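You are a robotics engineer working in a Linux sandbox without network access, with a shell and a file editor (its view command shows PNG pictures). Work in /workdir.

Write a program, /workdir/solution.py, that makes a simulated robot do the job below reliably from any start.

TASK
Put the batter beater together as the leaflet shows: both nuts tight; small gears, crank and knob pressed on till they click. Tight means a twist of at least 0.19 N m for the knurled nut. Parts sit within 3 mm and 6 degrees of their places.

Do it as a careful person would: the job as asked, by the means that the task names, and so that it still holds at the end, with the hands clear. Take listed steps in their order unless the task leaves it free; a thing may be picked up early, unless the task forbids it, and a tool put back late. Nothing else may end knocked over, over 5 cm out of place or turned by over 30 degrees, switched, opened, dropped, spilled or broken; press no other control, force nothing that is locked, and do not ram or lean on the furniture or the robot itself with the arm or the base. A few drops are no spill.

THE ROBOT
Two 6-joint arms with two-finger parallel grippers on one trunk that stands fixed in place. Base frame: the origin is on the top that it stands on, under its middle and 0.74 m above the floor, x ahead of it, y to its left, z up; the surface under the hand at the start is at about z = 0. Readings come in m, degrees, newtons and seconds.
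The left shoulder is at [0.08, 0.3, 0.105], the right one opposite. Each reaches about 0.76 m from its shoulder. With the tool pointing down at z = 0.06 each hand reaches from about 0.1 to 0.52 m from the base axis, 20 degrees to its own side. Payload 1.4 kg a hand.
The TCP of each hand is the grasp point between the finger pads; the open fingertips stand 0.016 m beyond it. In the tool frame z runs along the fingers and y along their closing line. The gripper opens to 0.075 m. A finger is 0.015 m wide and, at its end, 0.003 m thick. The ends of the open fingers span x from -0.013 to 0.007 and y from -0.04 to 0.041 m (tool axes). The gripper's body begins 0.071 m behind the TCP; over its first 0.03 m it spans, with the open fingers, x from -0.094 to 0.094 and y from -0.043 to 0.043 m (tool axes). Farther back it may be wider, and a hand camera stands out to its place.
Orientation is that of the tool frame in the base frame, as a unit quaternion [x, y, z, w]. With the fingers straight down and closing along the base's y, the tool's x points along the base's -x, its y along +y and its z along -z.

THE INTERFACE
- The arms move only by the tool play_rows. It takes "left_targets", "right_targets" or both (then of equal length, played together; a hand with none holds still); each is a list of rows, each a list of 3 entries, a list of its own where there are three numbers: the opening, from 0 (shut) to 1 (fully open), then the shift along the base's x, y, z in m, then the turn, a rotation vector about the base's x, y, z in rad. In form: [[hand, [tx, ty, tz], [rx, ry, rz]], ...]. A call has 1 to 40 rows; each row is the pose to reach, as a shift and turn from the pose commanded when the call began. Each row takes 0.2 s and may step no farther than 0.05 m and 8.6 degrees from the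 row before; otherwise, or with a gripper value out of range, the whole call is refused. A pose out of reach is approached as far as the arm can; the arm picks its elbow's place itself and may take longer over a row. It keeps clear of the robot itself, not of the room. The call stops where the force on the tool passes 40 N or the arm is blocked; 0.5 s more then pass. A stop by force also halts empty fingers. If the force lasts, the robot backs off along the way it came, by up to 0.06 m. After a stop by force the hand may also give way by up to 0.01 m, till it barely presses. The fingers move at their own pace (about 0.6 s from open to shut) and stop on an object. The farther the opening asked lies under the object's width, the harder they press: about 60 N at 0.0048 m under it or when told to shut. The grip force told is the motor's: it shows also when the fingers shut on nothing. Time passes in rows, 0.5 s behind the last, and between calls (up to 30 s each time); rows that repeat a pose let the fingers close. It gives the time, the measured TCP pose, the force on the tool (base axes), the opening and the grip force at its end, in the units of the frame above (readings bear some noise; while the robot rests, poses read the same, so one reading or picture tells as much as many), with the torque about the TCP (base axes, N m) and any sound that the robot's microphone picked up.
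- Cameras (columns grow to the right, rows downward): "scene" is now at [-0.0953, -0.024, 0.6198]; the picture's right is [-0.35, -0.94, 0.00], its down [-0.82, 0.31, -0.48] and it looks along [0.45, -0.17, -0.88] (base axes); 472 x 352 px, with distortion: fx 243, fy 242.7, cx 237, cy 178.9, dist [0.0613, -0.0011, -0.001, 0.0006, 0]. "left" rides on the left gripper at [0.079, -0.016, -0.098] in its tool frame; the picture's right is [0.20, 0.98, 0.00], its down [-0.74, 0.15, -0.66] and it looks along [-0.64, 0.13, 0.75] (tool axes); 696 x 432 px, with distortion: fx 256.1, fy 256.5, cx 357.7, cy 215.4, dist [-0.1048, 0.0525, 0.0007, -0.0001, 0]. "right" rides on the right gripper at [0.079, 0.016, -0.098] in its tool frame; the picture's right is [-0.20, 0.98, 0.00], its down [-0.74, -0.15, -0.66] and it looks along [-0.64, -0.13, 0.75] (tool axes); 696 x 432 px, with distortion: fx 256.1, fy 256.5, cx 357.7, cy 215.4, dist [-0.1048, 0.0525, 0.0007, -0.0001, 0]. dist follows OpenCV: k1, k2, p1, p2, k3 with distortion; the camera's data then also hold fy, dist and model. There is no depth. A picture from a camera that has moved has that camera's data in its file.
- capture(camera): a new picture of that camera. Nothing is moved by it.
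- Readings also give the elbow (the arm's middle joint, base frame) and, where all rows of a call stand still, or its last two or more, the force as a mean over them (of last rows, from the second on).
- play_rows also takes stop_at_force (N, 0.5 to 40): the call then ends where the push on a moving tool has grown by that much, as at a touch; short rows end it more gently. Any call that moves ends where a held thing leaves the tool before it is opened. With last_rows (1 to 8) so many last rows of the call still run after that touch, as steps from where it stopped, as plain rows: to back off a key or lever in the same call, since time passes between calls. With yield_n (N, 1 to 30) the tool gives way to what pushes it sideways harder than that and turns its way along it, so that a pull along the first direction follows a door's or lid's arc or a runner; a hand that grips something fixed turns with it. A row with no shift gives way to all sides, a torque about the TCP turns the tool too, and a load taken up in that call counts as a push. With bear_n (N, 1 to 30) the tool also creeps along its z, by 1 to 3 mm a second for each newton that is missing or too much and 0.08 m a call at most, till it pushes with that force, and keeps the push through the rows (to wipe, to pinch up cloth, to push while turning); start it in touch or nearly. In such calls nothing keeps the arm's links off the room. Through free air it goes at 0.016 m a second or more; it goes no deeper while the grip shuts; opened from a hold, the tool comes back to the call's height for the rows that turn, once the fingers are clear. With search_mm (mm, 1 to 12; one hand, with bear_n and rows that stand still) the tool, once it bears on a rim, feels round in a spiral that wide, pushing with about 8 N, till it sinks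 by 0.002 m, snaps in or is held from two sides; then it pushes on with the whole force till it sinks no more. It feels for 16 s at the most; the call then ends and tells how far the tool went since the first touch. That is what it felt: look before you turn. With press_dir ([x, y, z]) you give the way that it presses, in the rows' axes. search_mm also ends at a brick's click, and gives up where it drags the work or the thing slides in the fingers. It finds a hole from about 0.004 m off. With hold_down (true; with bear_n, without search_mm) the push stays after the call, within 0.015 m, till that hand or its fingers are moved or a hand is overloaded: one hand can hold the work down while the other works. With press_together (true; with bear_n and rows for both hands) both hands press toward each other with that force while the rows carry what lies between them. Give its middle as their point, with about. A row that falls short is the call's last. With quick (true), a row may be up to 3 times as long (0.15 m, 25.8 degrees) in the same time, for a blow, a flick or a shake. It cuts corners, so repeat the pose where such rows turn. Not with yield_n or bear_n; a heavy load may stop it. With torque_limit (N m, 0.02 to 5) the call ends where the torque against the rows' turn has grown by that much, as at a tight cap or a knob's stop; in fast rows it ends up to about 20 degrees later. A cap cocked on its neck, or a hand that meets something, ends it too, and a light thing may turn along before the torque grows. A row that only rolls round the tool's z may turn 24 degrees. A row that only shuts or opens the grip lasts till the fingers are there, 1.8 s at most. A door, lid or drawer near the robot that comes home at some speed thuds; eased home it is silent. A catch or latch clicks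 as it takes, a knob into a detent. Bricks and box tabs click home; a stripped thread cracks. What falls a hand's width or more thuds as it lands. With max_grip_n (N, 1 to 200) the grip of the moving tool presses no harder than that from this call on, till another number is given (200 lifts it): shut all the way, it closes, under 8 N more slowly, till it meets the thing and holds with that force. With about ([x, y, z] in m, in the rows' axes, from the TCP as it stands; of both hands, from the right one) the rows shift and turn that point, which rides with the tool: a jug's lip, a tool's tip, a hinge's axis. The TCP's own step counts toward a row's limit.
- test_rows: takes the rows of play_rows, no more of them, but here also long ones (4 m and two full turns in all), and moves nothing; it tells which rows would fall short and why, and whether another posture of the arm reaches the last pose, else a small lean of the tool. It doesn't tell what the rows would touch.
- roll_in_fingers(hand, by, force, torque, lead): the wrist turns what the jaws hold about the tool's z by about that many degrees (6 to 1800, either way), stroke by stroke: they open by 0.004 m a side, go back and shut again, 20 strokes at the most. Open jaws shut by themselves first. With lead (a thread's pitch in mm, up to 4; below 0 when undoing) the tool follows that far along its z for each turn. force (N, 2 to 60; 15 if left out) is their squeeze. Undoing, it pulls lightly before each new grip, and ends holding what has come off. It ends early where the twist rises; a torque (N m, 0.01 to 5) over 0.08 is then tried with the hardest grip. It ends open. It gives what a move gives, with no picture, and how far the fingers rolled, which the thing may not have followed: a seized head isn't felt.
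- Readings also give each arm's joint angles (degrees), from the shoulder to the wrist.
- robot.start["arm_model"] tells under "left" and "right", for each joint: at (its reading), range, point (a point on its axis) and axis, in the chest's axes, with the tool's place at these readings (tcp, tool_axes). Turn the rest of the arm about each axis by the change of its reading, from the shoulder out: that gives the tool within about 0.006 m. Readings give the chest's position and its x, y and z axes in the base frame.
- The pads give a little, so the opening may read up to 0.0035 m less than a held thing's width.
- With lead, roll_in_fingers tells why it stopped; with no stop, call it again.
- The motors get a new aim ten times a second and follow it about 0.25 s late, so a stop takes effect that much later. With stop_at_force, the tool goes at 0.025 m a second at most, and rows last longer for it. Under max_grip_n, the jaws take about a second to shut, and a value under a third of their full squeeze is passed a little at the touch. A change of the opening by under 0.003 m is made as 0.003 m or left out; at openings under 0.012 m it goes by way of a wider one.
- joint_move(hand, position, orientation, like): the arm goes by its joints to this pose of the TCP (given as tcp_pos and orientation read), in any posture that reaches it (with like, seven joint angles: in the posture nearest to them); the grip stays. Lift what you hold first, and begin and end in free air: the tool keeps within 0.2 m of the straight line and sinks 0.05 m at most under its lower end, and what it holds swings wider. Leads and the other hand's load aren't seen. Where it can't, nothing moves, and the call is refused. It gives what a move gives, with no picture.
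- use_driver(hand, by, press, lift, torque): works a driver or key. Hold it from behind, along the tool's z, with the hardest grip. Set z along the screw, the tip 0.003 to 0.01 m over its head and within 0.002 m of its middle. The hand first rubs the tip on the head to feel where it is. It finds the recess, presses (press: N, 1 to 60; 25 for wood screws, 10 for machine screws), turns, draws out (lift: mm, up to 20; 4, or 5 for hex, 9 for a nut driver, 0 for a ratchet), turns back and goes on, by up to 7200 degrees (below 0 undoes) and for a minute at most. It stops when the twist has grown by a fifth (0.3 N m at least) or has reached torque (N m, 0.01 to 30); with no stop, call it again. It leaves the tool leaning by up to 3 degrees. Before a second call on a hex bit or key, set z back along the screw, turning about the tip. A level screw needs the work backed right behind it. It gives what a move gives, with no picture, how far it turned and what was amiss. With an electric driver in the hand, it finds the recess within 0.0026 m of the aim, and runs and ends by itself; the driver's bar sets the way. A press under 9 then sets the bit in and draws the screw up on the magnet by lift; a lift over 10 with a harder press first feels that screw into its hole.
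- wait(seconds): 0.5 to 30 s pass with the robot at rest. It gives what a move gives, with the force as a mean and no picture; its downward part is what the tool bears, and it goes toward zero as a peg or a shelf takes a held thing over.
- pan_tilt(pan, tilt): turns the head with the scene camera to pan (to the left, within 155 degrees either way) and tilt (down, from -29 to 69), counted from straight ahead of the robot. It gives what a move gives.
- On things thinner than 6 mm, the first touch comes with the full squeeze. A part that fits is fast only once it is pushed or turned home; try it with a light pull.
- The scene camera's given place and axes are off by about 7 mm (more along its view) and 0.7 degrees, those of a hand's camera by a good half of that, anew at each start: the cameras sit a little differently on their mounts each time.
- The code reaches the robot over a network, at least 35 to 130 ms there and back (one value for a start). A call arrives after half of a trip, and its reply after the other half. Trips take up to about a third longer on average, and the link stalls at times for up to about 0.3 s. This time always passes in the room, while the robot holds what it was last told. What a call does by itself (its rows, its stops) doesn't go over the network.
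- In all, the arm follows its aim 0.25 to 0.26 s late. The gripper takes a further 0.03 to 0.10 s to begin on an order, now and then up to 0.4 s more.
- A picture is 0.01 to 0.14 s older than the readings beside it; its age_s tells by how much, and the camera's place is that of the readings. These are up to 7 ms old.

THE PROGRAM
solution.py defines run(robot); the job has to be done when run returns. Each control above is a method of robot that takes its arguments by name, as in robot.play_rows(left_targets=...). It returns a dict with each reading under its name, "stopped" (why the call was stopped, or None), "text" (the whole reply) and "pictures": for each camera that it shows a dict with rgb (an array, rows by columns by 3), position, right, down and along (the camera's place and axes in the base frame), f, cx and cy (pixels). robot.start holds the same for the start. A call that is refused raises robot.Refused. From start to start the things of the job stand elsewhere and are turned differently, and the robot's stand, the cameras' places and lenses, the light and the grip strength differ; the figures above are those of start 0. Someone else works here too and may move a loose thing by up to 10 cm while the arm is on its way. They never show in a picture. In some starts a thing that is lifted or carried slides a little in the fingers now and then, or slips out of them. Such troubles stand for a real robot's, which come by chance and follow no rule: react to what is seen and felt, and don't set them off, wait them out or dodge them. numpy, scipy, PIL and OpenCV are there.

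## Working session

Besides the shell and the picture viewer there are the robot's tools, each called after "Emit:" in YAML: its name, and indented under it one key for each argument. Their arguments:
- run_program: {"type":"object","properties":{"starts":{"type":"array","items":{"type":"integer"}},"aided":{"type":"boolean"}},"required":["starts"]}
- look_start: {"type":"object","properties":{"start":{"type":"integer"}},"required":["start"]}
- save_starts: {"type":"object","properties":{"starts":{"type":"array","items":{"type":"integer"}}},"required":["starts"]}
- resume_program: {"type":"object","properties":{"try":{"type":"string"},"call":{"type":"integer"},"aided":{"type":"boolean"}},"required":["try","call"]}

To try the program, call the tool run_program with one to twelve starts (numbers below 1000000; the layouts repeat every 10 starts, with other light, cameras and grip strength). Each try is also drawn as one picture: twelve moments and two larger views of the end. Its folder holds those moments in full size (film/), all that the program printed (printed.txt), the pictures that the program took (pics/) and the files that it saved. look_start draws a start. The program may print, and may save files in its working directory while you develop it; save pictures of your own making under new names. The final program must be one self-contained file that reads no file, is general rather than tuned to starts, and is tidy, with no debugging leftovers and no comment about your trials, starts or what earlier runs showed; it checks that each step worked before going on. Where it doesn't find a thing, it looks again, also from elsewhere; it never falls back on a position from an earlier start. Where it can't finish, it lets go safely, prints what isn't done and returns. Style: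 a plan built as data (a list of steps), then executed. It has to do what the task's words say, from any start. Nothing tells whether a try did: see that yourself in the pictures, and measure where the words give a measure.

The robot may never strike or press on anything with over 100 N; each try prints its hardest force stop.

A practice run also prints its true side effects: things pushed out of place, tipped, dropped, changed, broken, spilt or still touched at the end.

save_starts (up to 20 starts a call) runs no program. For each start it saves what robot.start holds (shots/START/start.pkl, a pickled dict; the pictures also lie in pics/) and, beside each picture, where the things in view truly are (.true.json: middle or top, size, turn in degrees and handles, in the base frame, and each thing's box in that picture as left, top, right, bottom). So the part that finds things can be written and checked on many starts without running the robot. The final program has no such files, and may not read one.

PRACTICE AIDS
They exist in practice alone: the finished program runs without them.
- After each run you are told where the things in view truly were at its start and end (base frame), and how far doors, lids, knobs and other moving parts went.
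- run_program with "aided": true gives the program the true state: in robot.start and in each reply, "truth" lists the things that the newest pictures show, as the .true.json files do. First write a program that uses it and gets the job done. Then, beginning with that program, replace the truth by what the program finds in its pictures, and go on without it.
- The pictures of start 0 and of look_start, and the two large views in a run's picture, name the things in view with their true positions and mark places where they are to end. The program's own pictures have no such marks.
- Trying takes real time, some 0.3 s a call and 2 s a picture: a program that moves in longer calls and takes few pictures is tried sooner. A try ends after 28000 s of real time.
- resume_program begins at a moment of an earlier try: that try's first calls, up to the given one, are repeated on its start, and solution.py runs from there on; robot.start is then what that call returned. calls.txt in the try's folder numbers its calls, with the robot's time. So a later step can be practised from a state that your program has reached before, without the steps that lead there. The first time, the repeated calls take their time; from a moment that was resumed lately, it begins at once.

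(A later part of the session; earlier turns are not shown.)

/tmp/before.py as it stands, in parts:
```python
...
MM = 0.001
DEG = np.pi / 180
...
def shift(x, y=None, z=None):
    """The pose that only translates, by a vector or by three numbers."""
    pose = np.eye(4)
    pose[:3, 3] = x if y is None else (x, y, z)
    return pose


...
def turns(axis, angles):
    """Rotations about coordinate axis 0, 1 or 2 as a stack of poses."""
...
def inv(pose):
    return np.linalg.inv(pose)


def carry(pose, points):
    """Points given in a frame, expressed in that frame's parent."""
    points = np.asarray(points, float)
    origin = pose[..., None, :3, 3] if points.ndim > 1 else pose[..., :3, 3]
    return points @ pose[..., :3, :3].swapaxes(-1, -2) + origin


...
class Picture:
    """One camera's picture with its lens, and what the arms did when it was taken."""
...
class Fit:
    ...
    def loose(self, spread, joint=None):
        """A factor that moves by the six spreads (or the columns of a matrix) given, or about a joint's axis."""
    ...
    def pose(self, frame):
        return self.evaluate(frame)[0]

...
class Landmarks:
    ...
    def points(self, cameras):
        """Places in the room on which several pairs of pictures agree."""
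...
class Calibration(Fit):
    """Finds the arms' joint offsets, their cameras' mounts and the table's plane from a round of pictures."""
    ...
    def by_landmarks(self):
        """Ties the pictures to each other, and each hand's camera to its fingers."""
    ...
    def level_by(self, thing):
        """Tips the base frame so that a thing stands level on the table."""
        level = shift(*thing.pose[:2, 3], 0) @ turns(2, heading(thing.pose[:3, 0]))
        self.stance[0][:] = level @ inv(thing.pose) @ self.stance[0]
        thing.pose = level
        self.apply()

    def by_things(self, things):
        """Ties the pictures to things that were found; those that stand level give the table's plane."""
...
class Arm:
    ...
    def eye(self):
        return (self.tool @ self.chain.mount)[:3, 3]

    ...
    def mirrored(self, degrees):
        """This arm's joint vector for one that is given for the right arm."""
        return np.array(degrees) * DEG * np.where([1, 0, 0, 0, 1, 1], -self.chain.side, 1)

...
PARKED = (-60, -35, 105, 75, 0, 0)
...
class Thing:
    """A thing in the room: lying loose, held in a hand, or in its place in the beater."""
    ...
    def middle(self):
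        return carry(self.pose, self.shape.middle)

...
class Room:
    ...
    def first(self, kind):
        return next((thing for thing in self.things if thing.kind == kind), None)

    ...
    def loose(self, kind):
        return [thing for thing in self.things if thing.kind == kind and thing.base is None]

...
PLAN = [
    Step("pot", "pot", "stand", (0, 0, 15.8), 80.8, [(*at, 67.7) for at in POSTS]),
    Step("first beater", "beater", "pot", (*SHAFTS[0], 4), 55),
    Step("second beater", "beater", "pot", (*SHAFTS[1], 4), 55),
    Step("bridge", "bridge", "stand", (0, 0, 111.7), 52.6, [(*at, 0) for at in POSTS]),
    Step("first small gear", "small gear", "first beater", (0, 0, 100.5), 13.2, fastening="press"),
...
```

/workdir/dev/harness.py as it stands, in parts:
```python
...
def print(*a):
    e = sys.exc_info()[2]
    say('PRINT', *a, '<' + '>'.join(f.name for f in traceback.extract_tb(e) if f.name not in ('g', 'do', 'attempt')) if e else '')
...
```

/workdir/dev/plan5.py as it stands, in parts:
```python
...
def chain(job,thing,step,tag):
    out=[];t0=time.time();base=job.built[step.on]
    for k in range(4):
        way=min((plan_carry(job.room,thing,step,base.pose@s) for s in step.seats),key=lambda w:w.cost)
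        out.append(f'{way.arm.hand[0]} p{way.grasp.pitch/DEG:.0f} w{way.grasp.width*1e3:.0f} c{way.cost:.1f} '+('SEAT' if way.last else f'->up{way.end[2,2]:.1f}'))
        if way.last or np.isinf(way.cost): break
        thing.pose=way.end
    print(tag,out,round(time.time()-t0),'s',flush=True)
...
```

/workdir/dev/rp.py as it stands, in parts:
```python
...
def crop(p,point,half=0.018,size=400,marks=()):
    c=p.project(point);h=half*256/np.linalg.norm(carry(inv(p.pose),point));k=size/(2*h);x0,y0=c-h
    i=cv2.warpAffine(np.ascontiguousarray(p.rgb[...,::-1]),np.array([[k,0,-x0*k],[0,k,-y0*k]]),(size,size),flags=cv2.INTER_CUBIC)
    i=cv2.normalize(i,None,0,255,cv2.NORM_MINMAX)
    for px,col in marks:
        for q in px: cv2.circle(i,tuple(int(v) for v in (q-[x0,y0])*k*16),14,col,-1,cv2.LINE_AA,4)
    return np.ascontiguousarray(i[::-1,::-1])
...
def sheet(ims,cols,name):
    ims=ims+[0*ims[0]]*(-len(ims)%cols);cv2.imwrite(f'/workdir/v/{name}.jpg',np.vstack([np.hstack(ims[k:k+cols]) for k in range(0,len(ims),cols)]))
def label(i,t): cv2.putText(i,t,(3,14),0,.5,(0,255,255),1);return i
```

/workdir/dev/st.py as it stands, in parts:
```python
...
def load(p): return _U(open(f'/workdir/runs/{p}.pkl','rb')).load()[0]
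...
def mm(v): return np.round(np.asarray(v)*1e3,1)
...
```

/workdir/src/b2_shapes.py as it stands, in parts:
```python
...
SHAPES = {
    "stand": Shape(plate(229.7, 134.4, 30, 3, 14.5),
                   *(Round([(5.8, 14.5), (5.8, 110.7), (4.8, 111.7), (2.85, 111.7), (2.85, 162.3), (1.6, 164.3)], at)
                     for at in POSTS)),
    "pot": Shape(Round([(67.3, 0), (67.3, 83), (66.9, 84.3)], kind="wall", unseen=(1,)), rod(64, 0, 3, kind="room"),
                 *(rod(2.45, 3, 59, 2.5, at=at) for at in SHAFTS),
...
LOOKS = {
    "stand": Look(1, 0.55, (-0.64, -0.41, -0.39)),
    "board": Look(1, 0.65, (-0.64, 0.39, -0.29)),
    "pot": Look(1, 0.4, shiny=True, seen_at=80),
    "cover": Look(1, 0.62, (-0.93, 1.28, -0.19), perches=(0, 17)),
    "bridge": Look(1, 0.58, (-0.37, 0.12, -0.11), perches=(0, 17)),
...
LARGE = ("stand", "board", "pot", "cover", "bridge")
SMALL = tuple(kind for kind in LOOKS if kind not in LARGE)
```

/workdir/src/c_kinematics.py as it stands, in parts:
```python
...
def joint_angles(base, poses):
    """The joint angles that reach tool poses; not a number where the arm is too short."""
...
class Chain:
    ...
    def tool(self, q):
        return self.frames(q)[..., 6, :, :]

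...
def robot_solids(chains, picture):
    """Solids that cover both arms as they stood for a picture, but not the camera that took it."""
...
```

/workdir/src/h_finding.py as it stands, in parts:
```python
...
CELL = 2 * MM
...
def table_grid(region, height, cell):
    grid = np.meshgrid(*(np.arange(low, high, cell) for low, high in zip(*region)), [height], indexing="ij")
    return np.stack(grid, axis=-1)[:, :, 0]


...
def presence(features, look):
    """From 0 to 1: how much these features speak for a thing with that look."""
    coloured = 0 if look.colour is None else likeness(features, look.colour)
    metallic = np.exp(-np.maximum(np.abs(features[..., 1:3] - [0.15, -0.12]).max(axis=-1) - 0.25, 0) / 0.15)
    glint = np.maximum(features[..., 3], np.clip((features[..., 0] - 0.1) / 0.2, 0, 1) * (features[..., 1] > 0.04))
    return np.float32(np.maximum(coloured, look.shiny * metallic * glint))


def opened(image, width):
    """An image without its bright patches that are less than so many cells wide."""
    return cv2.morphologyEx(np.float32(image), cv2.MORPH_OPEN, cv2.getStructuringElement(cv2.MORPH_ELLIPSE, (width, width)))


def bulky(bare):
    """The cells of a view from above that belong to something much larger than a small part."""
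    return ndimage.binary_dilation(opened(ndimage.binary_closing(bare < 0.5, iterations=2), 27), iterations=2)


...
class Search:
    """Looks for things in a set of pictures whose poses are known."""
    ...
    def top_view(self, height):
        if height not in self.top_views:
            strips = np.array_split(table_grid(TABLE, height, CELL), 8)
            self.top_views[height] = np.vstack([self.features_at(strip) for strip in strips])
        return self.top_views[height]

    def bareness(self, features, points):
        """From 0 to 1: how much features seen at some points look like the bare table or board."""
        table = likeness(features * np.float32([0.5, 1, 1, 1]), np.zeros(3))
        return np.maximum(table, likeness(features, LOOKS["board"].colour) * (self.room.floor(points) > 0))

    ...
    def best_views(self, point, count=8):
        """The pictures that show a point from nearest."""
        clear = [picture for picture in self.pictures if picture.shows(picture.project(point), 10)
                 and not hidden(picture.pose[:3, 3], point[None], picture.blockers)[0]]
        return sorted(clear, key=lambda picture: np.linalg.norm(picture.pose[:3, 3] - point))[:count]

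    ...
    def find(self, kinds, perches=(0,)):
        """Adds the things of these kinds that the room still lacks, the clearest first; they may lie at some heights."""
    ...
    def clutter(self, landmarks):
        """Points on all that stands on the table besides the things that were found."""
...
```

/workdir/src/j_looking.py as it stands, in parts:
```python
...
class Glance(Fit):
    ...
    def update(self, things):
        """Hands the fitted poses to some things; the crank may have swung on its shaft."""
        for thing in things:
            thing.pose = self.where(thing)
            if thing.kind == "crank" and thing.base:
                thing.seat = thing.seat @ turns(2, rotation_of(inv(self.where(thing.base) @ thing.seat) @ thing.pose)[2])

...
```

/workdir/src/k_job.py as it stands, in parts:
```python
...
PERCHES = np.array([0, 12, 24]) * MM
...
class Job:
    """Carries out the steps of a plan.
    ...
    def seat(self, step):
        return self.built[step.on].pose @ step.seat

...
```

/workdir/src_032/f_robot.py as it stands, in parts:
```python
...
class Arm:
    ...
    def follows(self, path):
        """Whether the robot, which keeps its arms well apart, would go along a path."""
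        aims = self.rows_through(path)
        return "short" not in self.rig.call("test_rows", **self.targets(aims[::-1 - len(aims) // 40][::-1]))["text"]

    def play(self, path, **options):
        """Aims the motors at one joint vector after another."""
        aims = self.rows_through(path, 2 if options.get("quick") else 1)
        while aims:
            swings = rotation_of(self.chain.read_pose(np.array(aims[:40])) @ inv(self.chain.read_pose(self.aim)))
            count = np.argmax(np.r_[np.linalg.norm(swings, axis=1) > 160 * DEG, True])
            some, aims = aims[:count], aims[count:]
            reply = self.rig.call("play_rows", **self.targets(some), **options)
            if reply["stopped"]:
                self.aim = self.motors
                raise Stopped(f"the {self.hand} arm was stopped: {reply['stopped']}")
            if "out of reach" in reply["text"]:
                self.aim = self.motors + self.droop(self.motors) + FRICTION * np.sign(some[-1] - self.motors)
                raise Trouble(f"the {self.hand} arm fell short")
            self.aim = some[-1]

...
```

View /workdir/runs/032_start48/film.png

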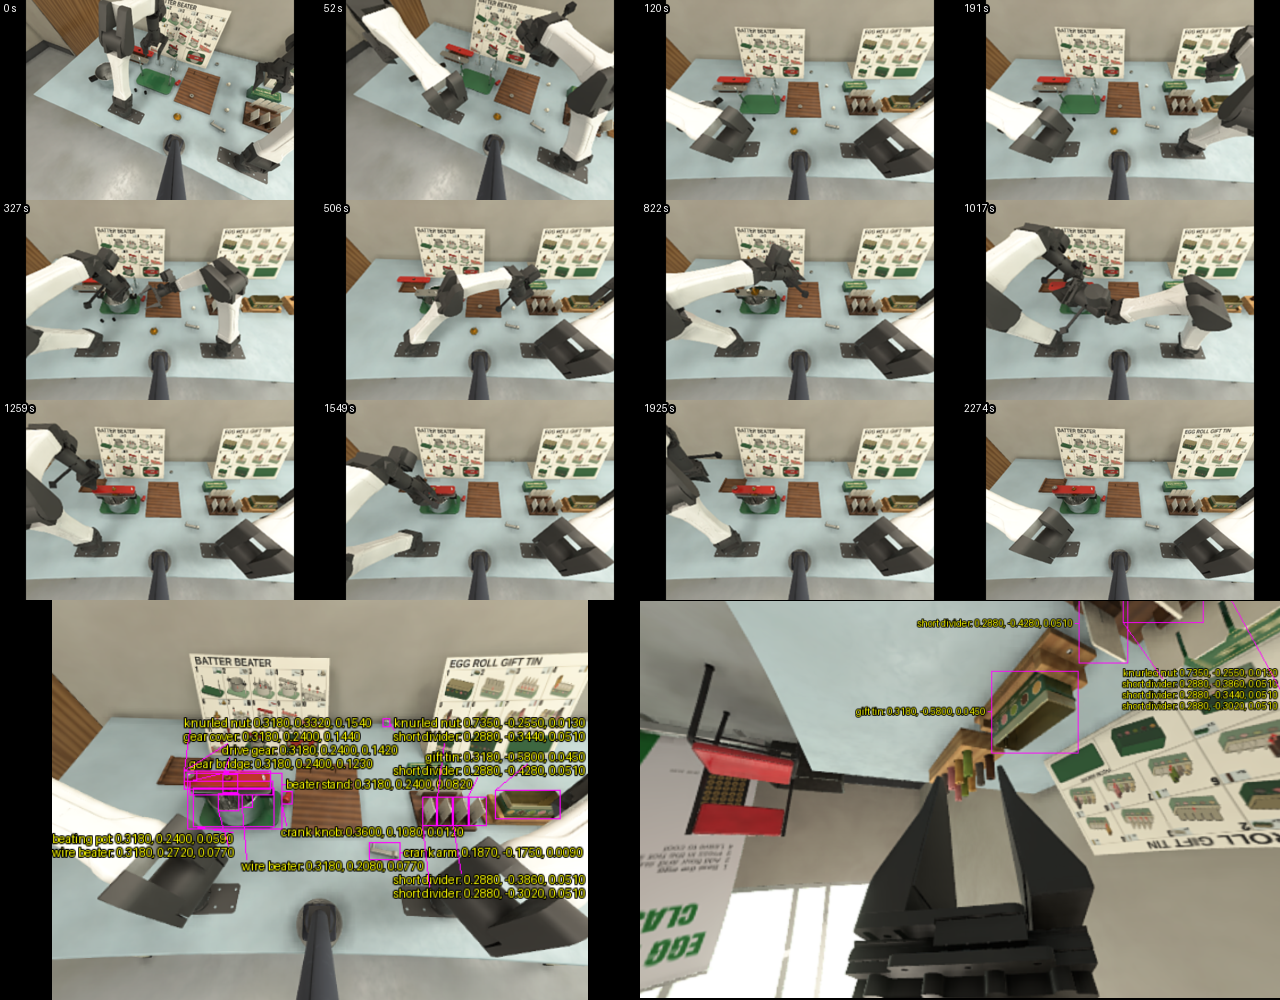

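```bash
cd /workdir; ls runs/032_start48/pics | grep png | tr '\n' ' ' | cut -c1-6000; echo; awk '{print $1, $2, $4}' runs/032_start48/calls.txt | sed -n '700,830p' | tr '\n' ';' | sed 's/play_rows/p/g; s/test_rows/t/g; s/capture/C/g'; cat runs/032_start48/pics/$(ls runs/032_start48/pics | grep json | tail -1) | head -c 600
```

```text
000_left.png 000_right.png 000_scene.png 011_left.png 013_left.png 016_left.png 018_left.png 021_left.png 023_left.png 026_left.png 028_left.png 030_left.png 033_left.png 035_left.png 042_right.png 044_right.png 046_right.png 049_right.png 051_right.png 054_right.png 056_right.png 059_right.png 061_right.png 063_right.png 066_right.png 070_scene.png 072_scene.png 074_scene.png 079_left.png 095_left.png 098_left.png 1000_left.png 1003_left.png 1006_left.png 1009_left.png 1016_right.png 1020_right.png 1023_right.png 1026_right.png 102_left.png 1030_right.png 1033_right.png 1039_left.png 1044_left.png 1047_left.png 1050_left.png 1053_left.png 1057_left.png 105_left.png 1061_left.png 1064_left.png 1068_left.png 1071_left.png 1077_right.png 1080_right.png 1083_right.png 1086_right.png 1089_right.png 108_left.png 1092_right.png 1095_right.png 1099_right.png 1102_right.png 1109_left.png 1115_left.png 1119_left.png 111_left.png 1123_left.png 1126_left.png 1129_left.png 1132_left.png 1135_left.png 1138_left.png 1142_left.png 1147_right.png 1150_right.png 1153_right.png 1156_right.png 1159_right.png 115_left.png 1162_right.png 1165_right.png 1168_right.png 1172_right.png 1179_left.png 1183_left.png 1186_left.png 1189_left.png 1193_left.png 1197_left.png 119_left.png 1200_left.png 1203_left.png 1206_left.png 1212_right.png 1215_right.png 1218_right.png 1221_right.png 1224_right.png 1227_right.png 122_left.png 1232_right.png 1236_right.png 1240_right.png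 128_right.png 131_right.png 134_right.png 138_right.png 141_right.png 144_right.png 152_left.png 160_left.png 166_left.png 167_right.png 171_left.png 172_right.png 175_left.png 176_right.png 195_left.png 196_right.png 203_left.png 210_left.png 215_left.png 216_right.png 220_left.png 221_right.png 229_left.png 230_right.png 237_left.png 243_left.png 249_left.png 250_right.png 254_left.png 255_right.png 257_left.png 258_right.png 267_left.png 268_right.png 274_left.png 282_left.png 288_left.png 289_right.png 292_left.png 293_right.png 301_left.png 302_right.png 309_left.png 315_left.png 320_left.png 321_right.png 326_left.png 327_right.png 338_left.png 339_right.png 346_right.png 354_right.png 359_left.png 360_right.png 365_left.png 366_right.png 370_left.png 371_right.png 385_left.png 386_right.png 392_left.png 400_left.png 406_left.png 407_right.png 409_left.png 410_right.png 419_left.png 420_right.png 427_left.png 433_left.png 440_left.png 441_right.png 443_left.png 444_right.png 446_left.png 447_right.png 454_left.png 455_right.png 463_left.png 469_left.png 479_left.png 483_left.png 486_left.png 489_left.png 492_left.png 495_left.png 498_left.png 501_left.png 504_left.png 509_right.png 513_right.png 516_right.png 519_right.png 524_right.png 527_right.png 531_right.png 535_right.png 542_left.png 548_left.png 553_left.png 554_right.png 558_left.png 559_right.png 566_left.png 567_right.png 574_left.png 581_left.png 587_left.png 588_right.png 593_left.png 594_right.png 598_left.png 599_right.png 605_left.png 606_right.png 613_left.png 620_left.png 626_left.png 627_right.png 629_left.png 630_right.png 638_left.png 645_left.png 651_left.png 657_left.png 663_left.png 669_left.png 676_left.png 682_left.png 688_left.png 694_left.png 700_left.png 707_left.png 713_left.png 719_left.png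 725_left.png 731_left.png 738_left.png 744_left.png 750_left.png 763_left.png 764_right.png 770_right.png 786_left.png 789_left.png 792_left.png 795_left.png 798_left.png 801_left.png 805_left.png 808_left.png 811_left.png 816_right.png 819_right.png 823_right.png 827_right.png 830_right.png 833_right.png 836_right.png 839_right.png 842_right.png 848_left.png 851_left.png 854_left.png 857_left.png 860_left.png 863_left.png 867_left.png 871_left.png 875_left.png 880_right.png 883_right.png 886_right.png 890_right.png 893_right.png 896_right.png 900_right.png 903_right.png 906_right.png 913_left.png 916_left.png 919_left.png 922_left.png 926_left.png 929_left.png 932_left.png 935_left.png 939_left.png 945_right.png 948_right.png 952_right.png 955_right.png 958_right.png 961_right.png 965_right.png 968_right.png 973_right.png 980_left.png 985_left.png 988_left.png 991_left.png 994_left.png 997_left.png 

700 1364.1 p;701 1365.0 p;702 1365.8 p;703 1366.8 p;704 1367.6 p;705 1369.0 p;706 1370.3 p;707 1371.7 p;708 1371.8 C;709 1371.9 C;710 1373.6 t;711 1375.6 p;712 1376.8 p;713 1377.1 t;714 1381.9 p;715 1382.0 C;716 1383.6 p;717 1387.2 p;718 1390.8 p;719 1394.5 p;720 1396.1 p;721 1397.3 p;722 1399.2 p;723 1400.6 p;724 1401.8 p;725 1403.2 p;726 1403.5 t;727 1408.3 p;728 1408.9 t;729 1413.5 p;730 1413.7 C;731 1414.5 t;732 1418.3 p;733 1418.4 C;734 1419.1 t;735 1422.8 p;736 1422.9 C;737 1423.3 t;738 1424.9 p;739 1425.2 C;740 1425.5 t;741 1427.7 p;742 1427.8 C;743 1428.4 t;744 1433.6 p;745 1433.7 C;746 1434.5 t;747 1439.1 p;748 1441.7 p;749 1441.8 C;750 1442.3 t;751 1443.6 p;752 1443.7 C;753 1444.6 t;754 1447.8 p;755 1447.9 C;756 1448.2 t;757 1452.7 p;758 1453.1 t;759 1457.6 p;760 1457.8 C;761 1458.7 t;762 1461.7 p;763 1461.9 C;764 1462.5 t;765 1467.1 p;766 1468.1 p;767 1468.2 C;768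 1468.7 t;769 1470.9 p;770 1471.0 C;771 1471.4 t;772 1473.2 p;773 1473.3 C;774 1473.8 t;775 1476.6 p;776 1476.7 C;777 1477.2 t;778 1480.0 p;779 1480.1 C;780 1480.8 t;781 1483.8 p;782 1483.9 C;783 1484.6 t;784 1489.5 p;785 1489.6 C;786 1489.9 t;787 1494.5 p;788 1495.3 p;789 1525.4 t;790 1528.9 p;791 1529.0 C;792 1530.1 t;793 1534.7 p;794 1534.8 C;795 1535.2 t;796 1537.9 p;797 1538.0 C;798 1538.4 t;799 1541.8 p;800 1541.9 C;801 1542.3 t;802 1544.2 p;803 1544.3 C;804 1544.9 t;805 1548.2 p;806 1548.3 C;807 1549.4 t;808 1552.8 p;809 1552.9 C;810 1553.5 t;811 1558.1 p;812 1560.0 p;813 1560.1 C;814 1560.8 t;815 1565.5 p;816 1567.5 p;817 1567.6 C;818 1568.0 t;819 1574.0 p;820 1574.5 t;821 1578.1 p;822 1578.2 C;823 1578.9 t;824 1581.5 p;825 1581.7 C;826 1582.2 t;827 1585.0 p;828 1585.1 C;829 1585.6 t;830 1590.2 p;{"position": [0.2396, 0.5929, 0.2919], "right": [0.3156, -0.9488, 0.0092], "down": [-0.8194, -0.2676, 0.507], "along": [-0.4786, -0.1675, -0.8619], "f": 256.1, "cx": 357.7, "cy": 215.4, "fy": 256.5, "dist": [-0.1048, 0.0525, 0.0007, -0.0001, 0], "model": "radial", "age_s": 0.02}
```

```bash
cd /workdir; python3 - <<'EOF'
import cv2, numpy as np, json
d='runs/032_start48/pics/'
names=['770_right','839_right','842_right','900_right','903_right','906_right']
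ims=[]
for n in names:
    j=json.load(open(d+n+'.json')); im=cv2.imread(d+n+'.png')
    R=np.c_[j['right'],j['down'],j['along']]
    for P,c in (((0.735,-0.255,0.013),(0,255,255)),((0.615,-0.079,0.006),(255,0,255))):
        l=R.T@(np.array(P)-j['position'])
        if l[2]>0.02:
            px=cv2.projectPoints(l[None],np.zeros(3),np.zeros(3),np.array([[j['f'],0,j['cx']],[0,j['fy'],j['cy']],[0,0,1]]),np.array(j['dist'],float))[0].ravel()
            if np.abs(px).max()<2000: cv2.circle(im,tuple(int(v) for v in px),22,c,1)
    im=np.ascontiguousarray(im[::-1,::-1]); cv2.putText(im,n,(3,14),0,.5,(0,255,255),1); ims.append(im)
cv2.imwrite('v/a.jpg',np.vstack([np.hstack(ims[k:k+2]) for k in (0,2,4)]))
EOF
```

```text
(no output)
```

View /workdir/v/a.jpg

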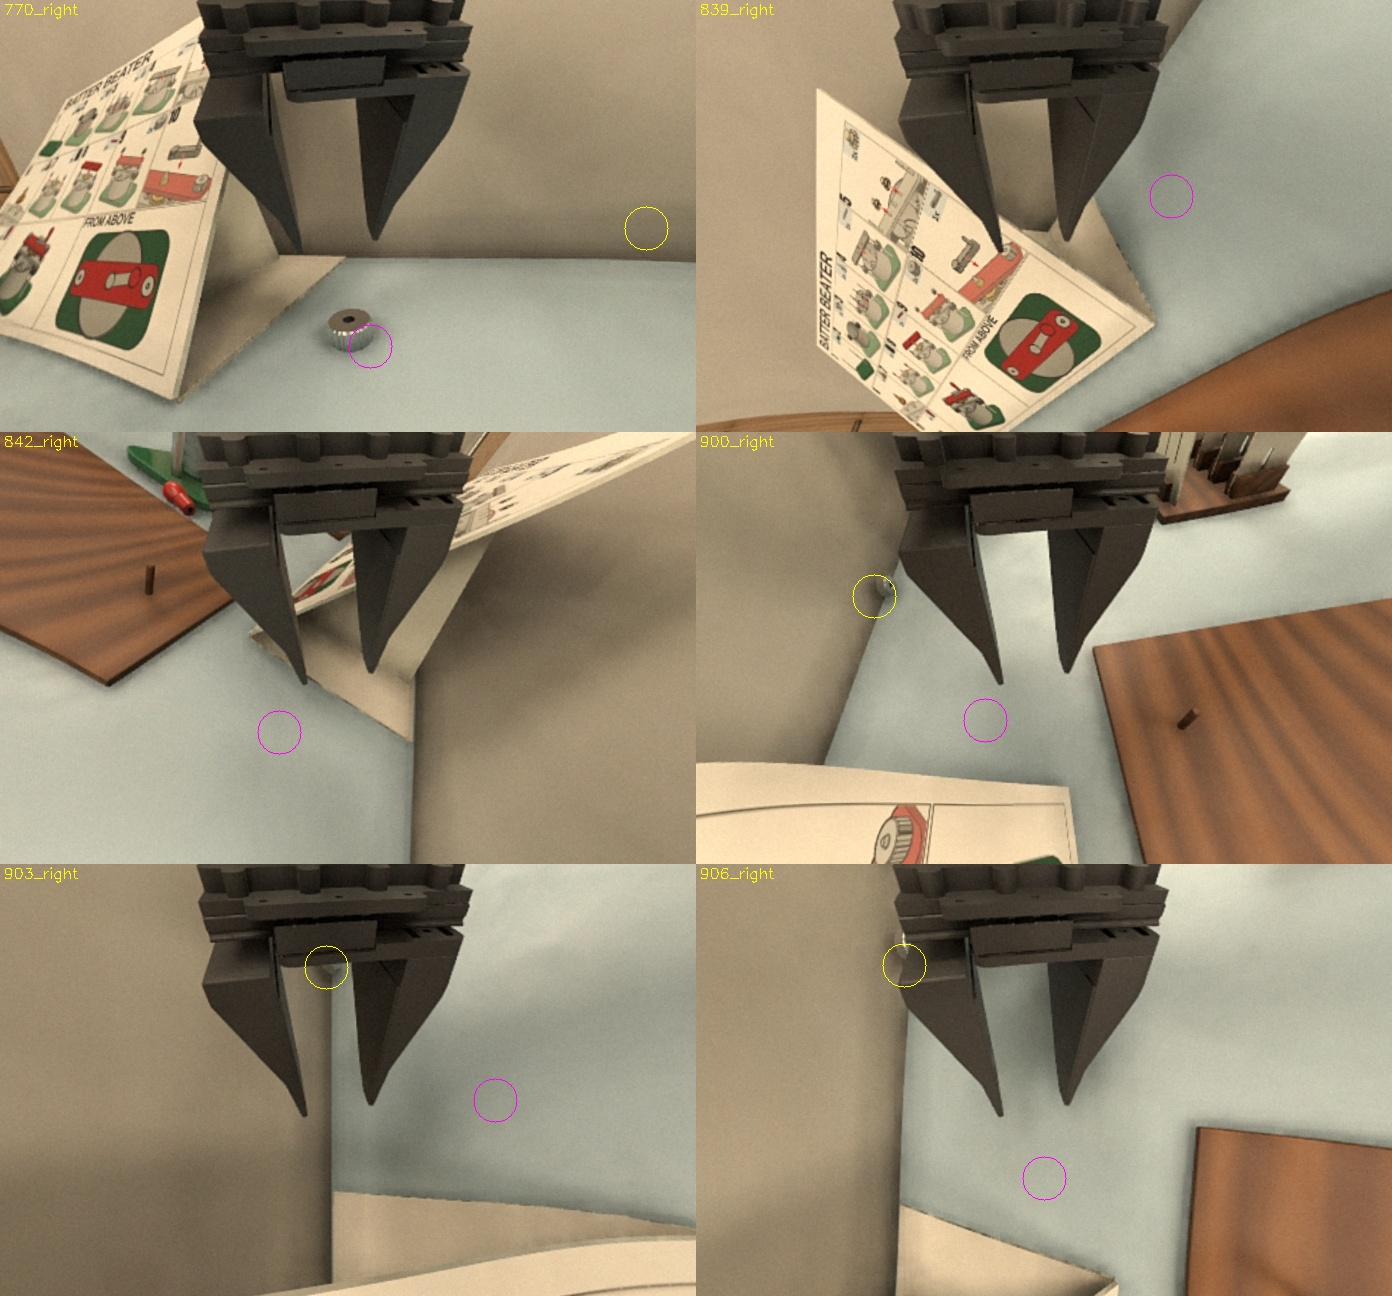

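```bash
cd /workdir; cat dev/sv2.py | head -60; cat dev/lf.py | head -50; cat dev/ex18.py
```

```text
# offline replay of a run's survey: sv2.py run_startN [kinds to debug]
exec(open('/workdir/dev/det1.py').read().split("if __name__")[0])
def run_pictures(run,upto=60):
    R=pickle.load(open(f'/workdir/runs/{run}/rec.pkl','rb'));P=[];ch={h:Chain(h) for h in HANDS};drift={}
    caps=[int(l.split()[0]) for l in open(f'/workdir/runs/{run}/calls.txt') if 'capture' in l]
    files=sorted(f for f in glob.glob(f'/workdir/runs/{run}/pics/*.png') if '/000_' not in f)
    for c,f in zip(caps,files):
        if c>upto:break
        d=json.load(open(f[:-4]+'.json'));d['rgb']=cv2.imread(f)[...,::-1];cam=f.split('_')[-1][:-4];p=Picture(cam,d)
        for h in HANDS:
            r=[r for r in R if r[0]<=c and r[1]==h][-1];lag=r[4][-1]-r[6]
            p.joints[h]=r[6]-BACKLASH*np.tanh(lag/(.2*DEG))-SAG*STIFFNESS*lag;p.gaps[h]=r[7]
        if cam in HANDS:p.pose=ch[cam].tool(p.joints[cam])@ch[cam].mount
        P.append(p)
        if sum(q.camera=='scene' for q in P)==3:break
    return ch,P
_ex=Search.examine;LOGS=[]
def examine(self,kind,*a):
    m,p=_ex(self,kind,*a);LOGS.append((kind,round(m,2),(carry(p,SHAPES[kind].middle)*1e3).round().tolist(),round(heading(p[:3,0])/DEG),round(p[2,2],2)));return m,p
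Search.examine=examine
if __name__=='__main__':
    ch,P=run_pictures(sys.argv[1]);room=Room(None);room.level=0
    C=Calibration(ch,P);C.by_landmarks();Search(room,P).find(['stand']);C.level_by(room.first('stand'))
    for kinds in (LARGE,SMALL,SMALL):
        if any(map(room.lacks,kinds)):
            Search(room,P).find(kinds);C.by_things(room.things)
    print('lacks',[k for k in LOOKS if room.lacks(k)])
    for l in LOGS:
        if l[0] in sys.argv[2:] or (len(sys.argv)==2 and l[1]>.5):print(l)
    for p in P:p.slopes=p.grain=p.features=None
    pickle.dump((ch,P,[(t.kind,t.pose) for t in room.things]),open('/tmp/sv2.pkl','wb'))
# replay of look_for: looks(run) lists them; replay(run, k) gives (job, pictures, truth)
from rp import *
def looks(r):
    out=[]
    for i,l in enumerate(r.log):
        c=re.match(r'\[(\d+)',l)
        if 'LOOK FOR' in l: a=int(c[1]);kinds=eval(l.split('LOOK FOR')[1].split(']')[0]+']');near=l
        if 'LOOKED' in l:
            tr=eval(r.log[i+1].split('TRUTH')[1]) if 'TRUTH' in r.log[i+1] else []
            out.append((a,int(c[1]),kinds,tr))
    return out
def replay(r,look):
    a,b,kinds,tr=look;job=r.job(a);room=job.room
    job.built.setdefault('stand',room.first('stand'))
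    room.things=[t for t in room.things if t.base is not None or t.kind not in kinds];room.missed=[]
    pics=[r.pic(job,c) for c in sorted(r.files) if a<c<=b]
    return job,pics
def verdict(job,look):
    out=[]
    for t in job.room.things:
        if t.kind in look[2] and t.base is None:
            d=[(np.linalg.norm(np.array(x[1])-t.middle/MM),x[2]) for x in look[3] if x[0].split()[-1]==t.kind.split()[-1]]
            out.append(f'{t.kind} {(t.middle/MM).round().astype(int).tolist()} tilt {np.arccos(t.pose[2,2])/DEG:.0f} '+(f'off {min(d)[0]:.0f} true tilt {min(d)[1]}' if d else ''))
    return out
_ex=Search.examine;LOGS=[]
def examine(self,kind,*a):
    m,p=_ex(self,kind,*a);LOGS.append((kind,float(round(m,2)),(carry(p,SHAPES[kind].middle)*1e3).round().astype(int).tolist(),round(np.arccos(p[2,2])/DEG)));return m,p
Search.examine=examine
if __name__=='__main__':
    for f in sorted(glob.glob('/workdir/runs/028*')):
        r=Run(f.split('/')[-1]);seen=set()
        for k,l in enumerate(looks(r)):
            key=str([(x[1],x[2]) for x in l[3] if x[0].split()[-1] in ' '.join(l[2]) and x[1][2]<70 and 'drive' not in x[0] or 'drive gear' in l[2] and 'drive' in x[0]])
            if key not in seen: print(r.run,k,l[:3],key)
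            seen.add(key)
SEARCHES = 24
_thread = Job.thread
def thread(self, arm, step):
    if Dev.drops.pop(step.name, None):
        thing = arm.load
        goal = arm.chain.reach(shift((step.travel + 1.5 * HOVER) * Z) @ self.seat(step) @ inv(thing.grip))
        path = self.room.space(arm).way(goal)
        if path is not None:
            aims = arm.rows_through(path); aims = aims[:min(Dev.rng.integers(2, 7), max(2, len(aims) // 2))]
            rows = arm.targets(aims); wider = min(1, (max(arm.grasp.span, arm.gap) + 10 * MM) / WIDEST)
            for row in rows[arm.hand + '_targets'][-2:]: row[0] = wider
            self.rig.call('play_rows', **rows); arm.aim, arm.opening = aims[-1], wider
            say('DROP', step.name, 'at', mm(arm.tool[:3, 3]))
            arm.set_gap(0)
            raise Stopped('staged drop')
    return _thread(self, arm, step)
Job.thread = thread
wrap_(Job, 'look_for', lambda s, r, n, b, kinds, *a: say('  TRUTH', [(t['name'], mm(t['centre']).astype(int).tolist(), t.get('tilt')) for t in Dev.seen.values() if any(k.split()[-1] == t['name'].split()[-1] for k in kinds)]), lambda s, *a: setattr(Dev, 'seen', {}))
_call2 = Rig.call
def call2(self, control, **a):
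    if time.time() - Dev.t0 > 4700: raise RuntimeError('out of time')
    r = _call2(self, control, **a)
    for t in r.get('truth') or []:
        if 'centre' in t and hasattr(Dev, 'seen'): Dev.seen[(t['name'], *np.round(np.array(t['centre']) * 100))] = t
    return r
Rig.call = call2
def run(robot):
    job = start(robot, RESUME)
    Dev.rng = np.random.default_rng(int(robot.start['pictures']['scene']['rgb'].sum()))
    odds = {'pot': .25, 'beater': .25, 'bridge': .35, 'small gear': .45, 'drive gear': .5, 'sleeve': .35, 'cover': .4, 'nut': .45, 'crank': .7, 'knob': .8}
    Dev.drops = {step.name: Dev.rng.random() < odds[step.kind] for step in PLAN}
    say('PLANNED', [k for k, v in Dev.drops.items() if v])
    try:
        job.survey(); save(job, 'survey'); say('lacks', [k for k in LOOKS if job.room.lacks(k)])
        for step in PLAN[:UPTO]:
            if step.name not in job.built: job.do(step); save(job, step.name)
        _print('all done')
        job.finish()
    except Exception:
        say(traceback.format_exc()); save(job); _print('failed', step.name)
```

```bash
cd /workdir; cat dev/st.py | head -30; sed -i 's|^exec(open(./workdir/dev/sv2.py.).*|exec(open("/workdir/dev/sv2.py").read().rsplit("if __name__",1)[0])|' /tmp/memt.py; dev/py /tmp/memt.py
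```

```text
# load a saved state offline: from st import *; job=load('018_start0/s0185')
import sys,glob,pickle,numpy as np,time
G={'__name__':'<run_path>'}
src=''.join(open(f).read() for f in sorted(glob.glob('/workdir/src/*.py')))
exec(compile(src,'src','exec'),G); globals().update({k:v for k,v in G.items() if k!='__name__'})
np.set_printoptions(precision=2, suppress=True, linewidth=200)
class _U(pickle.Unpickler):
    def persistent_load(self, p):
        return None if p[0]=='robot' else SHAPES[p[1]] if p[0]=='shape' else G[p[1]] if p[0]=='class' else next(s for s in PLAN if s.name==p[1])
def load(p): return _U(open(f'/workdir/runs/{p}.pkl','rb')).load()[0]
def rec(r): return pickle.load(open(f'/workdir/runs/{r}/rec.pkl','rb'))
def mm(v): return np.round(np.asarray(v)*1e3,1)
def dev6(P): return f'{mm(P[:3,3])} {np.round(rotation_of(P)/DEG,1)}'
def nearest(job,arm,q=None):
    mid,rad,links=arm_spheres(arm.chain.frames(arm.q if q is None else q),arm.gap); out=[]
    for t in job.room.things:
        if t.grip is None:
            d,i=cKDTree(t.cloud).query(mid); k=np.argmin(d-rad); out.append((mm(d[k]-rad[k]),t.kind,links[k],mm(carry(inv(arm.tool),mid[k])),mm(carry(inv(t.pose),t.cloud[i[k]]))))
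    return sorted(out,key=lambda o:o[0])[:3]
import now 102 peak 101 cpu 1
pics now 125 peak 125 cpu 1
cal now 156 peak 211 cpu 6
land now 280 peak 279 cpu 11
stand now 397 peak 441 cpu 16
find now 407 peak 447 cpu 28
things now 407 peak 447 cpu 33
find now 387 peak 461 cpu 77
things now 393 peak 461 cpu 85
clutter now 411 peak 461 cpu 88
```

```bash
cd /workdir; cat > dev/w48.py <<'EOF'
# rebuild the state of the clean run 032_start48 from its pictures
from st import *
import json, cv2, os, copy
D='/workdir/runs/032_start48/pics/'
FILES={int(os.path.basename(f).split('_')[0]):f for f in glob.glob(D+'*.png') if '/000_' not in f}
class FakeRobot:
    start=pickle.load(open('/workdir/shots/8/start.pkl','rb'))
def data(f):
    d=json.load(open(f[:-4]+'.json'));d['rgb']=np.ascontiguousarray(cv2.imread(f)[...,::-1]);return d
def pic(job,n,gap=0.075):
    f=FILES[n];cam=f.split('_')[-1][:-4];p=Picture(cam,data(f))
    for arm in job.arms:
        arm.gap=gap; arm.motors=arm.aim=arm.mirrored(PARKED)
        if arm.hand==cam:
            arm.motors=arm.aim=joint_angles(arm.chain.read_base,p.pose@inv(arm.chain.read_mount));p.pose=arm.tool@arm.chain.mount
    p.joints={a.hand:a.q for a in job.arms};p.gaps={a.hand:a.gap for a in job.arms};p.blockers=robot_solids(job.rig.chains,p)
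    return p
if __name__=='__main__':
    job=Job(FakeRobot);room=job.room
    P=[pic(job,n) for n in sorted(FILES) if n<=74];room.unseen,room.far_side=0,.72
    C=Calibration(job.rig.chains,P);C.by_landmarks();Search(room,P).find(['stand']);C.level_by(room.first('stand'))
    for kinds in (LARGE,SMALL,SMALL):
        if any(map(room.lacks,kinds)):
            Search(room,P).find(kinds);C.by_things(room.things)
    L=C.landmarks.points([p.pose for p in P]);room.clutter=Search(room,P).clutter(L)
    for t in room.things: print(t.kind,mm(t.middle))
    pickle.dump(({h:c.__dict__ for h,c in job.rig.chains.items()},[(t.kind,t.pose) for t in room.things],room.clutter,L,[p.pose for p in P]),open('/tmp/w48.pkl','wb'))
def state():
    job=Job(FakeRobot);room=job.room;ch,things,room.clutter,L,poses=pickle.load(open('/tmp/w48.pkl','rb'));room.unseen,room.far_side=0,.72
    for h,c in ch.items(): job.rig.chains[h].__dict__.update(c)
    room.things=[Thing(k,p) for k,p in things];job.built['stand']=room.first('stand')
    for step in PLAN[:11]:
        c=room.loose(step.kind)
        t=min(c,key=lambda t:t.middle[0]) if c else Thing(step.kind,np.eye(4))
        if not c: room.things.append(t)
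        t.base,t.seat=job.built[step.on],step.seat;t.pose=job.seat(step);job.built[step.name]=t
    room.things=[t for t in room.things if t.base or t.kind!='nut']
    for arm in job.arms: arm.motors=arm.aim=arm.mirrored(PARKED)
    return job
EOF
dev/py dev/w48.py
```

```text
stand [330.9 229.3  84.1]
board [375.1 -31.6  17.7]
cover [530.2 436.3  20.6]
bridge [454.1 439.8  28.2]
pot [241.5 486.9  41. ]
small gear [ 291.2 -210.9    9. ]
nut [303.1  -8.5  13.8]
crank [ 183.  -182.1    9.9]
small gear [ 469.8 -196.8    9.2]
knob [367.4  94.8  12. ]
drive gear [154.3  28.9  22.5]
beater [471.1 258.9  56.8]
sleeve [227.2 252.3  10.4]
beater [469.  149.2  56.9]
sleeve [221.2 315.   10.4]
nut [ 615.2 -102.2    5.8]
```

```bash
cd /workdir; cat > /tmp/t1.py <<'EOF'
from w48 import *
job=state();room=job.room
G['TABLE']=((0.04,-0.72),(0.8,0.64))
sets=[(786,842),(848,906),(913,968)]
ims=[]
for a,b in sets:
    P=[pic(job,n,0.036) for n in sorted(FILES) if a<=n<=b]
    S=Search(room,P);v=S.top_view(12*MM);grid=table_grid(G['TABLE'],12*MM,CELL)
    signs=presence(np.dstack([v[...,:3],opened(v[...,3],7)]),LOOKS['nut']);bare=S.bareness(v,grid)
    col=np.clip(128*np.exp(np.dstack([v[...,0]+v[...,2],v[...,0],v[...,0]+v[...,1]])),0,255)
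    im=np.vstack([col[::-1,::-1][:200],(255*np.dstack([bulky(bare)*.5,signs,1-bare]))[::-1,::-1][:200]]);ims.append(im)
    x=np.array([.725,-.283,.012])
    print([(n,int(np.linalg.norm(p.pose[:3,3]-x)*1e3)) for n,p in zip([n for n in sorted(FILES) if a<=n<=b],P) if p in S.best_views(x)])
cv2.imwrite('v/a.jpg',np.uint8(np.vstack([np.hstack(ims[:2]),np.hstack([ims[2],0*ims[2]])])))
EOF
dev/py /tmp/t1.py
```

```text
[(786, 796), (789, 596), (798, 1145), (801, 793), (830, 789), (833, 611), (836, 328)]
[(848, 853), (851, 684), (871, 421), (880, 692), (886, 476), (896, 557), (900, 362), (903, 305)]
[(913, 743), (916, 591), (939, 388), (952, 442), (958, 598), (968, 325)]
```

View /workdir/v/a.jpg

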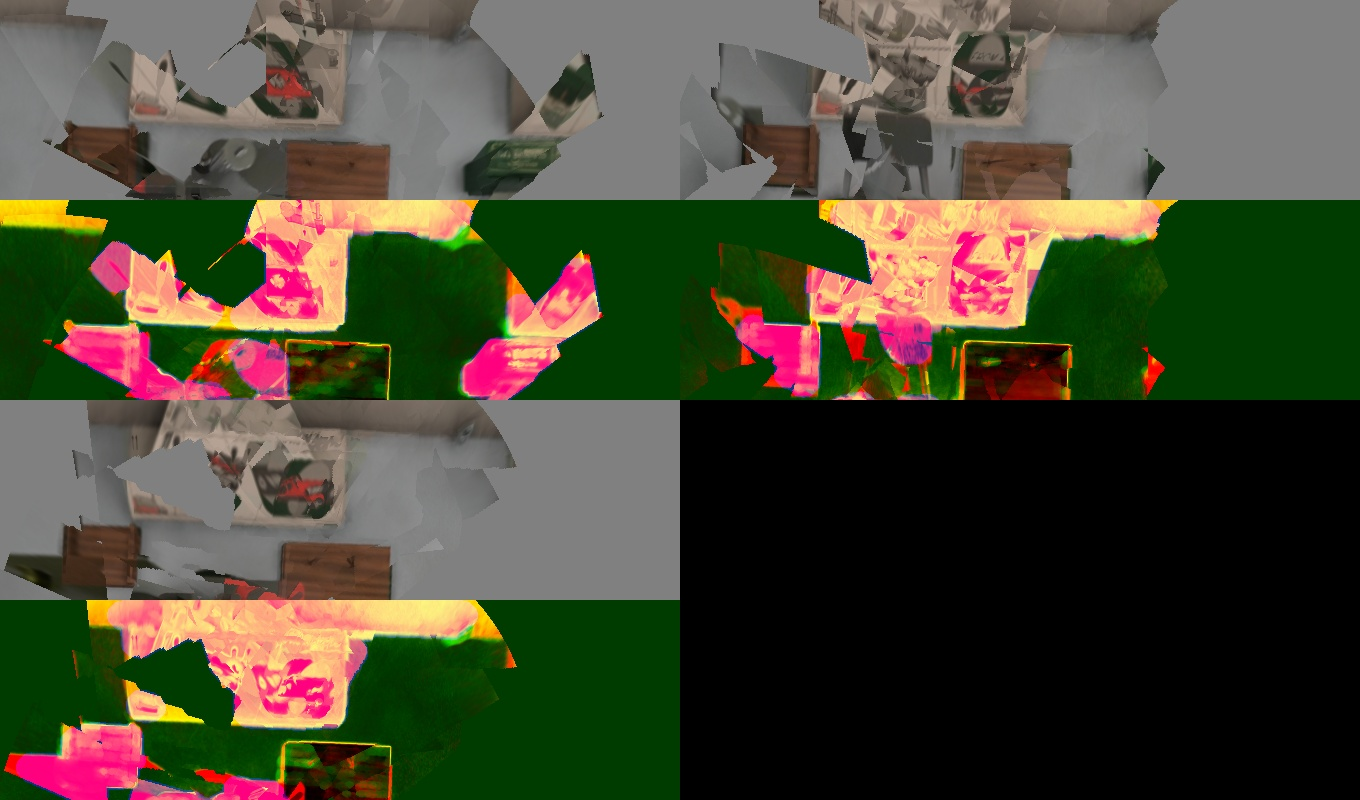

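```bash
cd /workdir; cat > /tmp/t2.py <<'EOF'
from w48 import *
from rp import crop, sheet, label
job=state();room=job.room
x=np.array([.725,-.283,.012])
P={n:pic(job,n,0.036) for n in sorted(FILES) if n>780}
S=Search(room,[]);S.pictures=list(P.values())
b=S.best_views(x,12)
sheet([label(crop(p,x,0.04,300),str([n for n in P if P[n] is p])+str(mm(p.pose[:3,3]).astype(int))) for p in b],4,'a')
EOF
dev/py /tmp/t2.py
```

```text
(no output)
```

View /workdir/v/a.jpg

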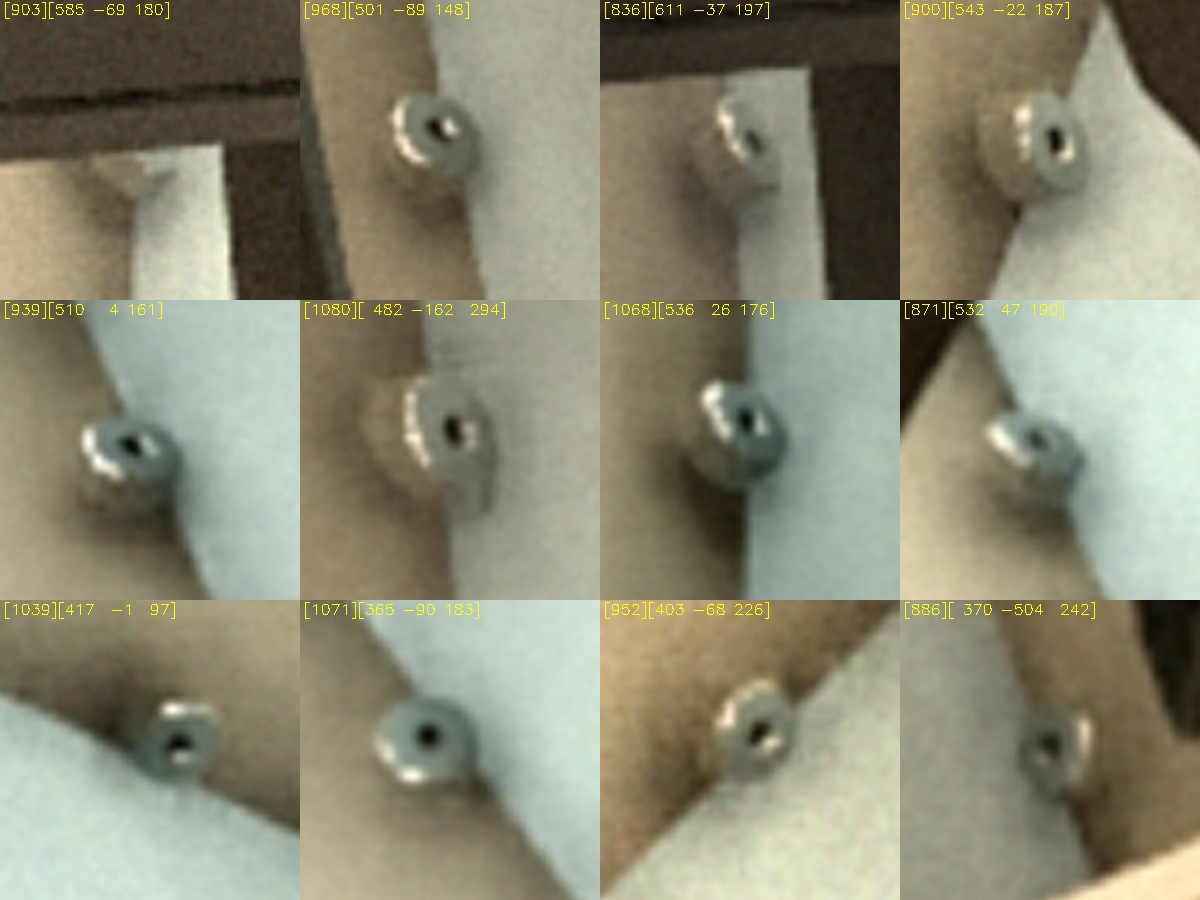

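```bash
cd /workdir; cat > /tmp/t3.py <<'EOF'
from w48 import *
G['TABLE']=((0.04,-0.72),(0.76,0.64))
x=np.array([.725,-.283,.012])
_ex=Search.examine;LOGS=[]
def examine(self,kind,poses,perch):
    m,p=_ex(self,kind,poses,perch);LOGS.append((float(round(m,2)),mm(carry(p,SHAPES[kind].middle)).astype(int).tolist(),round(np.arccos(p[2,2])/DEG),int(perch*1e3)));return m,p
Search.examine=examine
for a,b in [(786,842),(848,906),(913,968),(1039,1102)][int(sys.argv[1])::2]:
    job=state();room=job.room;LOGS.clear();t=time.time()
    P=[pic(job,n,0.036) for n in sorted(FILES) if a<=n<=b]
    S=Search(room,P);S.find(['nut'],PERCHES)
    print(a,len(LOGS),round(time.time()-t),'found',[mm(t.middle) for t in room.loose('nut')],'\n  best',sorted(LOGS)[::-1][:5],'\n  near',[l for l in LOGS if np.linalg.norm(l[1]-x*1e3)<30])
    poses=[shift(x*[1,1,0])@turns(2,k*np.pi/6)@LOOKS['nut'].rests[1]@shift(-SHAPES['nut'].middle) for k in (3,2,4,9)]
    S.examine('nut',poses,0);print('  direct',LOGS[-1],len(S.best_views(x)))
EOF
(dev/py /tmp/t3.py 0 > /tmp/o0 2>&1 &) ; dev/py /tmp/t3.py 1; sleep 5; cat /tmp/o0
```

```text
848 72 52 found [] 
  best [(0.48, [516, 15, 22], 117, 0), (0.48, [61, 182, 4], 27, 0), (0.46, [728, -284, 13], 80, 0), (0.42, [407, 289, 24], 90, 12), (0.41, [516, 6, 22], 64, 0)] 
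  near [(0.46, [728, -284, 13], 80, 0), (0.27, [723, -265, 4], 22, 0), (0.26, [725, -281, 15], 115, 12), (0.18, [753, -274, 16], 81, 24)]
  direct (0.48, [727, -282, 14], 84, 0) 8
1039 72 52 found [] 
  best [(0.6, [724, -284, 17], 94, 0), (0.54, [746, 618, 6], 24, 0), (0.52, [547, 235, 7], 31, 0), (0.5, [551, 228, 5], 35, 0), (0.49, [680, -395, 1], 15, 0)] 
  near [(0.34, [721, -261, 2], 9, 0), (0.6, [724, -284, 17], 94, 0)]
  direct (0.63, [724, -284, 16], 83, 0) 6
786 72 52 found [array([ 267.2, -514.8,    9.3])] 
  best [(0.57, [267, -514, 9], 92, 0), (0.52, [171, -185, 15], 89, 24), (0.51, [544, 503, 8], 24, 0), (0.47, [571, 192, 5], 28, 0), (0.43, [177, -158, 13], 97, 12)] 
  near [(0.4, [722, -282, 13], 86, 0), (0.39, [722, -283, 14], 91, 0), (0.41, [731, -282, 11], 91, 0), (0.37, [722, -303, 6], 16, 0), (0.31, [710, -272, 23], 93, 12), (0.32, [721, -283, 20], 101, 12)]
  direct (0.45, [728, -282, 12], 90, 0) 7
913 72 50 found [] 
  best [(0.54, [536, 511, 7], 19, 0), (0.5, [721, -282, 17], 96, 0), (0.5, [503, 57, 7], 33, 0), (0.49, [721, -282, 17], 77, 0), (0.47, [519, 456, 26], 16, 24)] 
  near [(0.49, [721, -282, 17], 77, 0), (0.5, [721, -282, 17], 96, 0), (0.35, [739, -294, 7], 93, 12), (0.37, [736, -293, 10], 83, 12)]
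  direct (0.52, [722, -282, 16], 80, 0) 6
```

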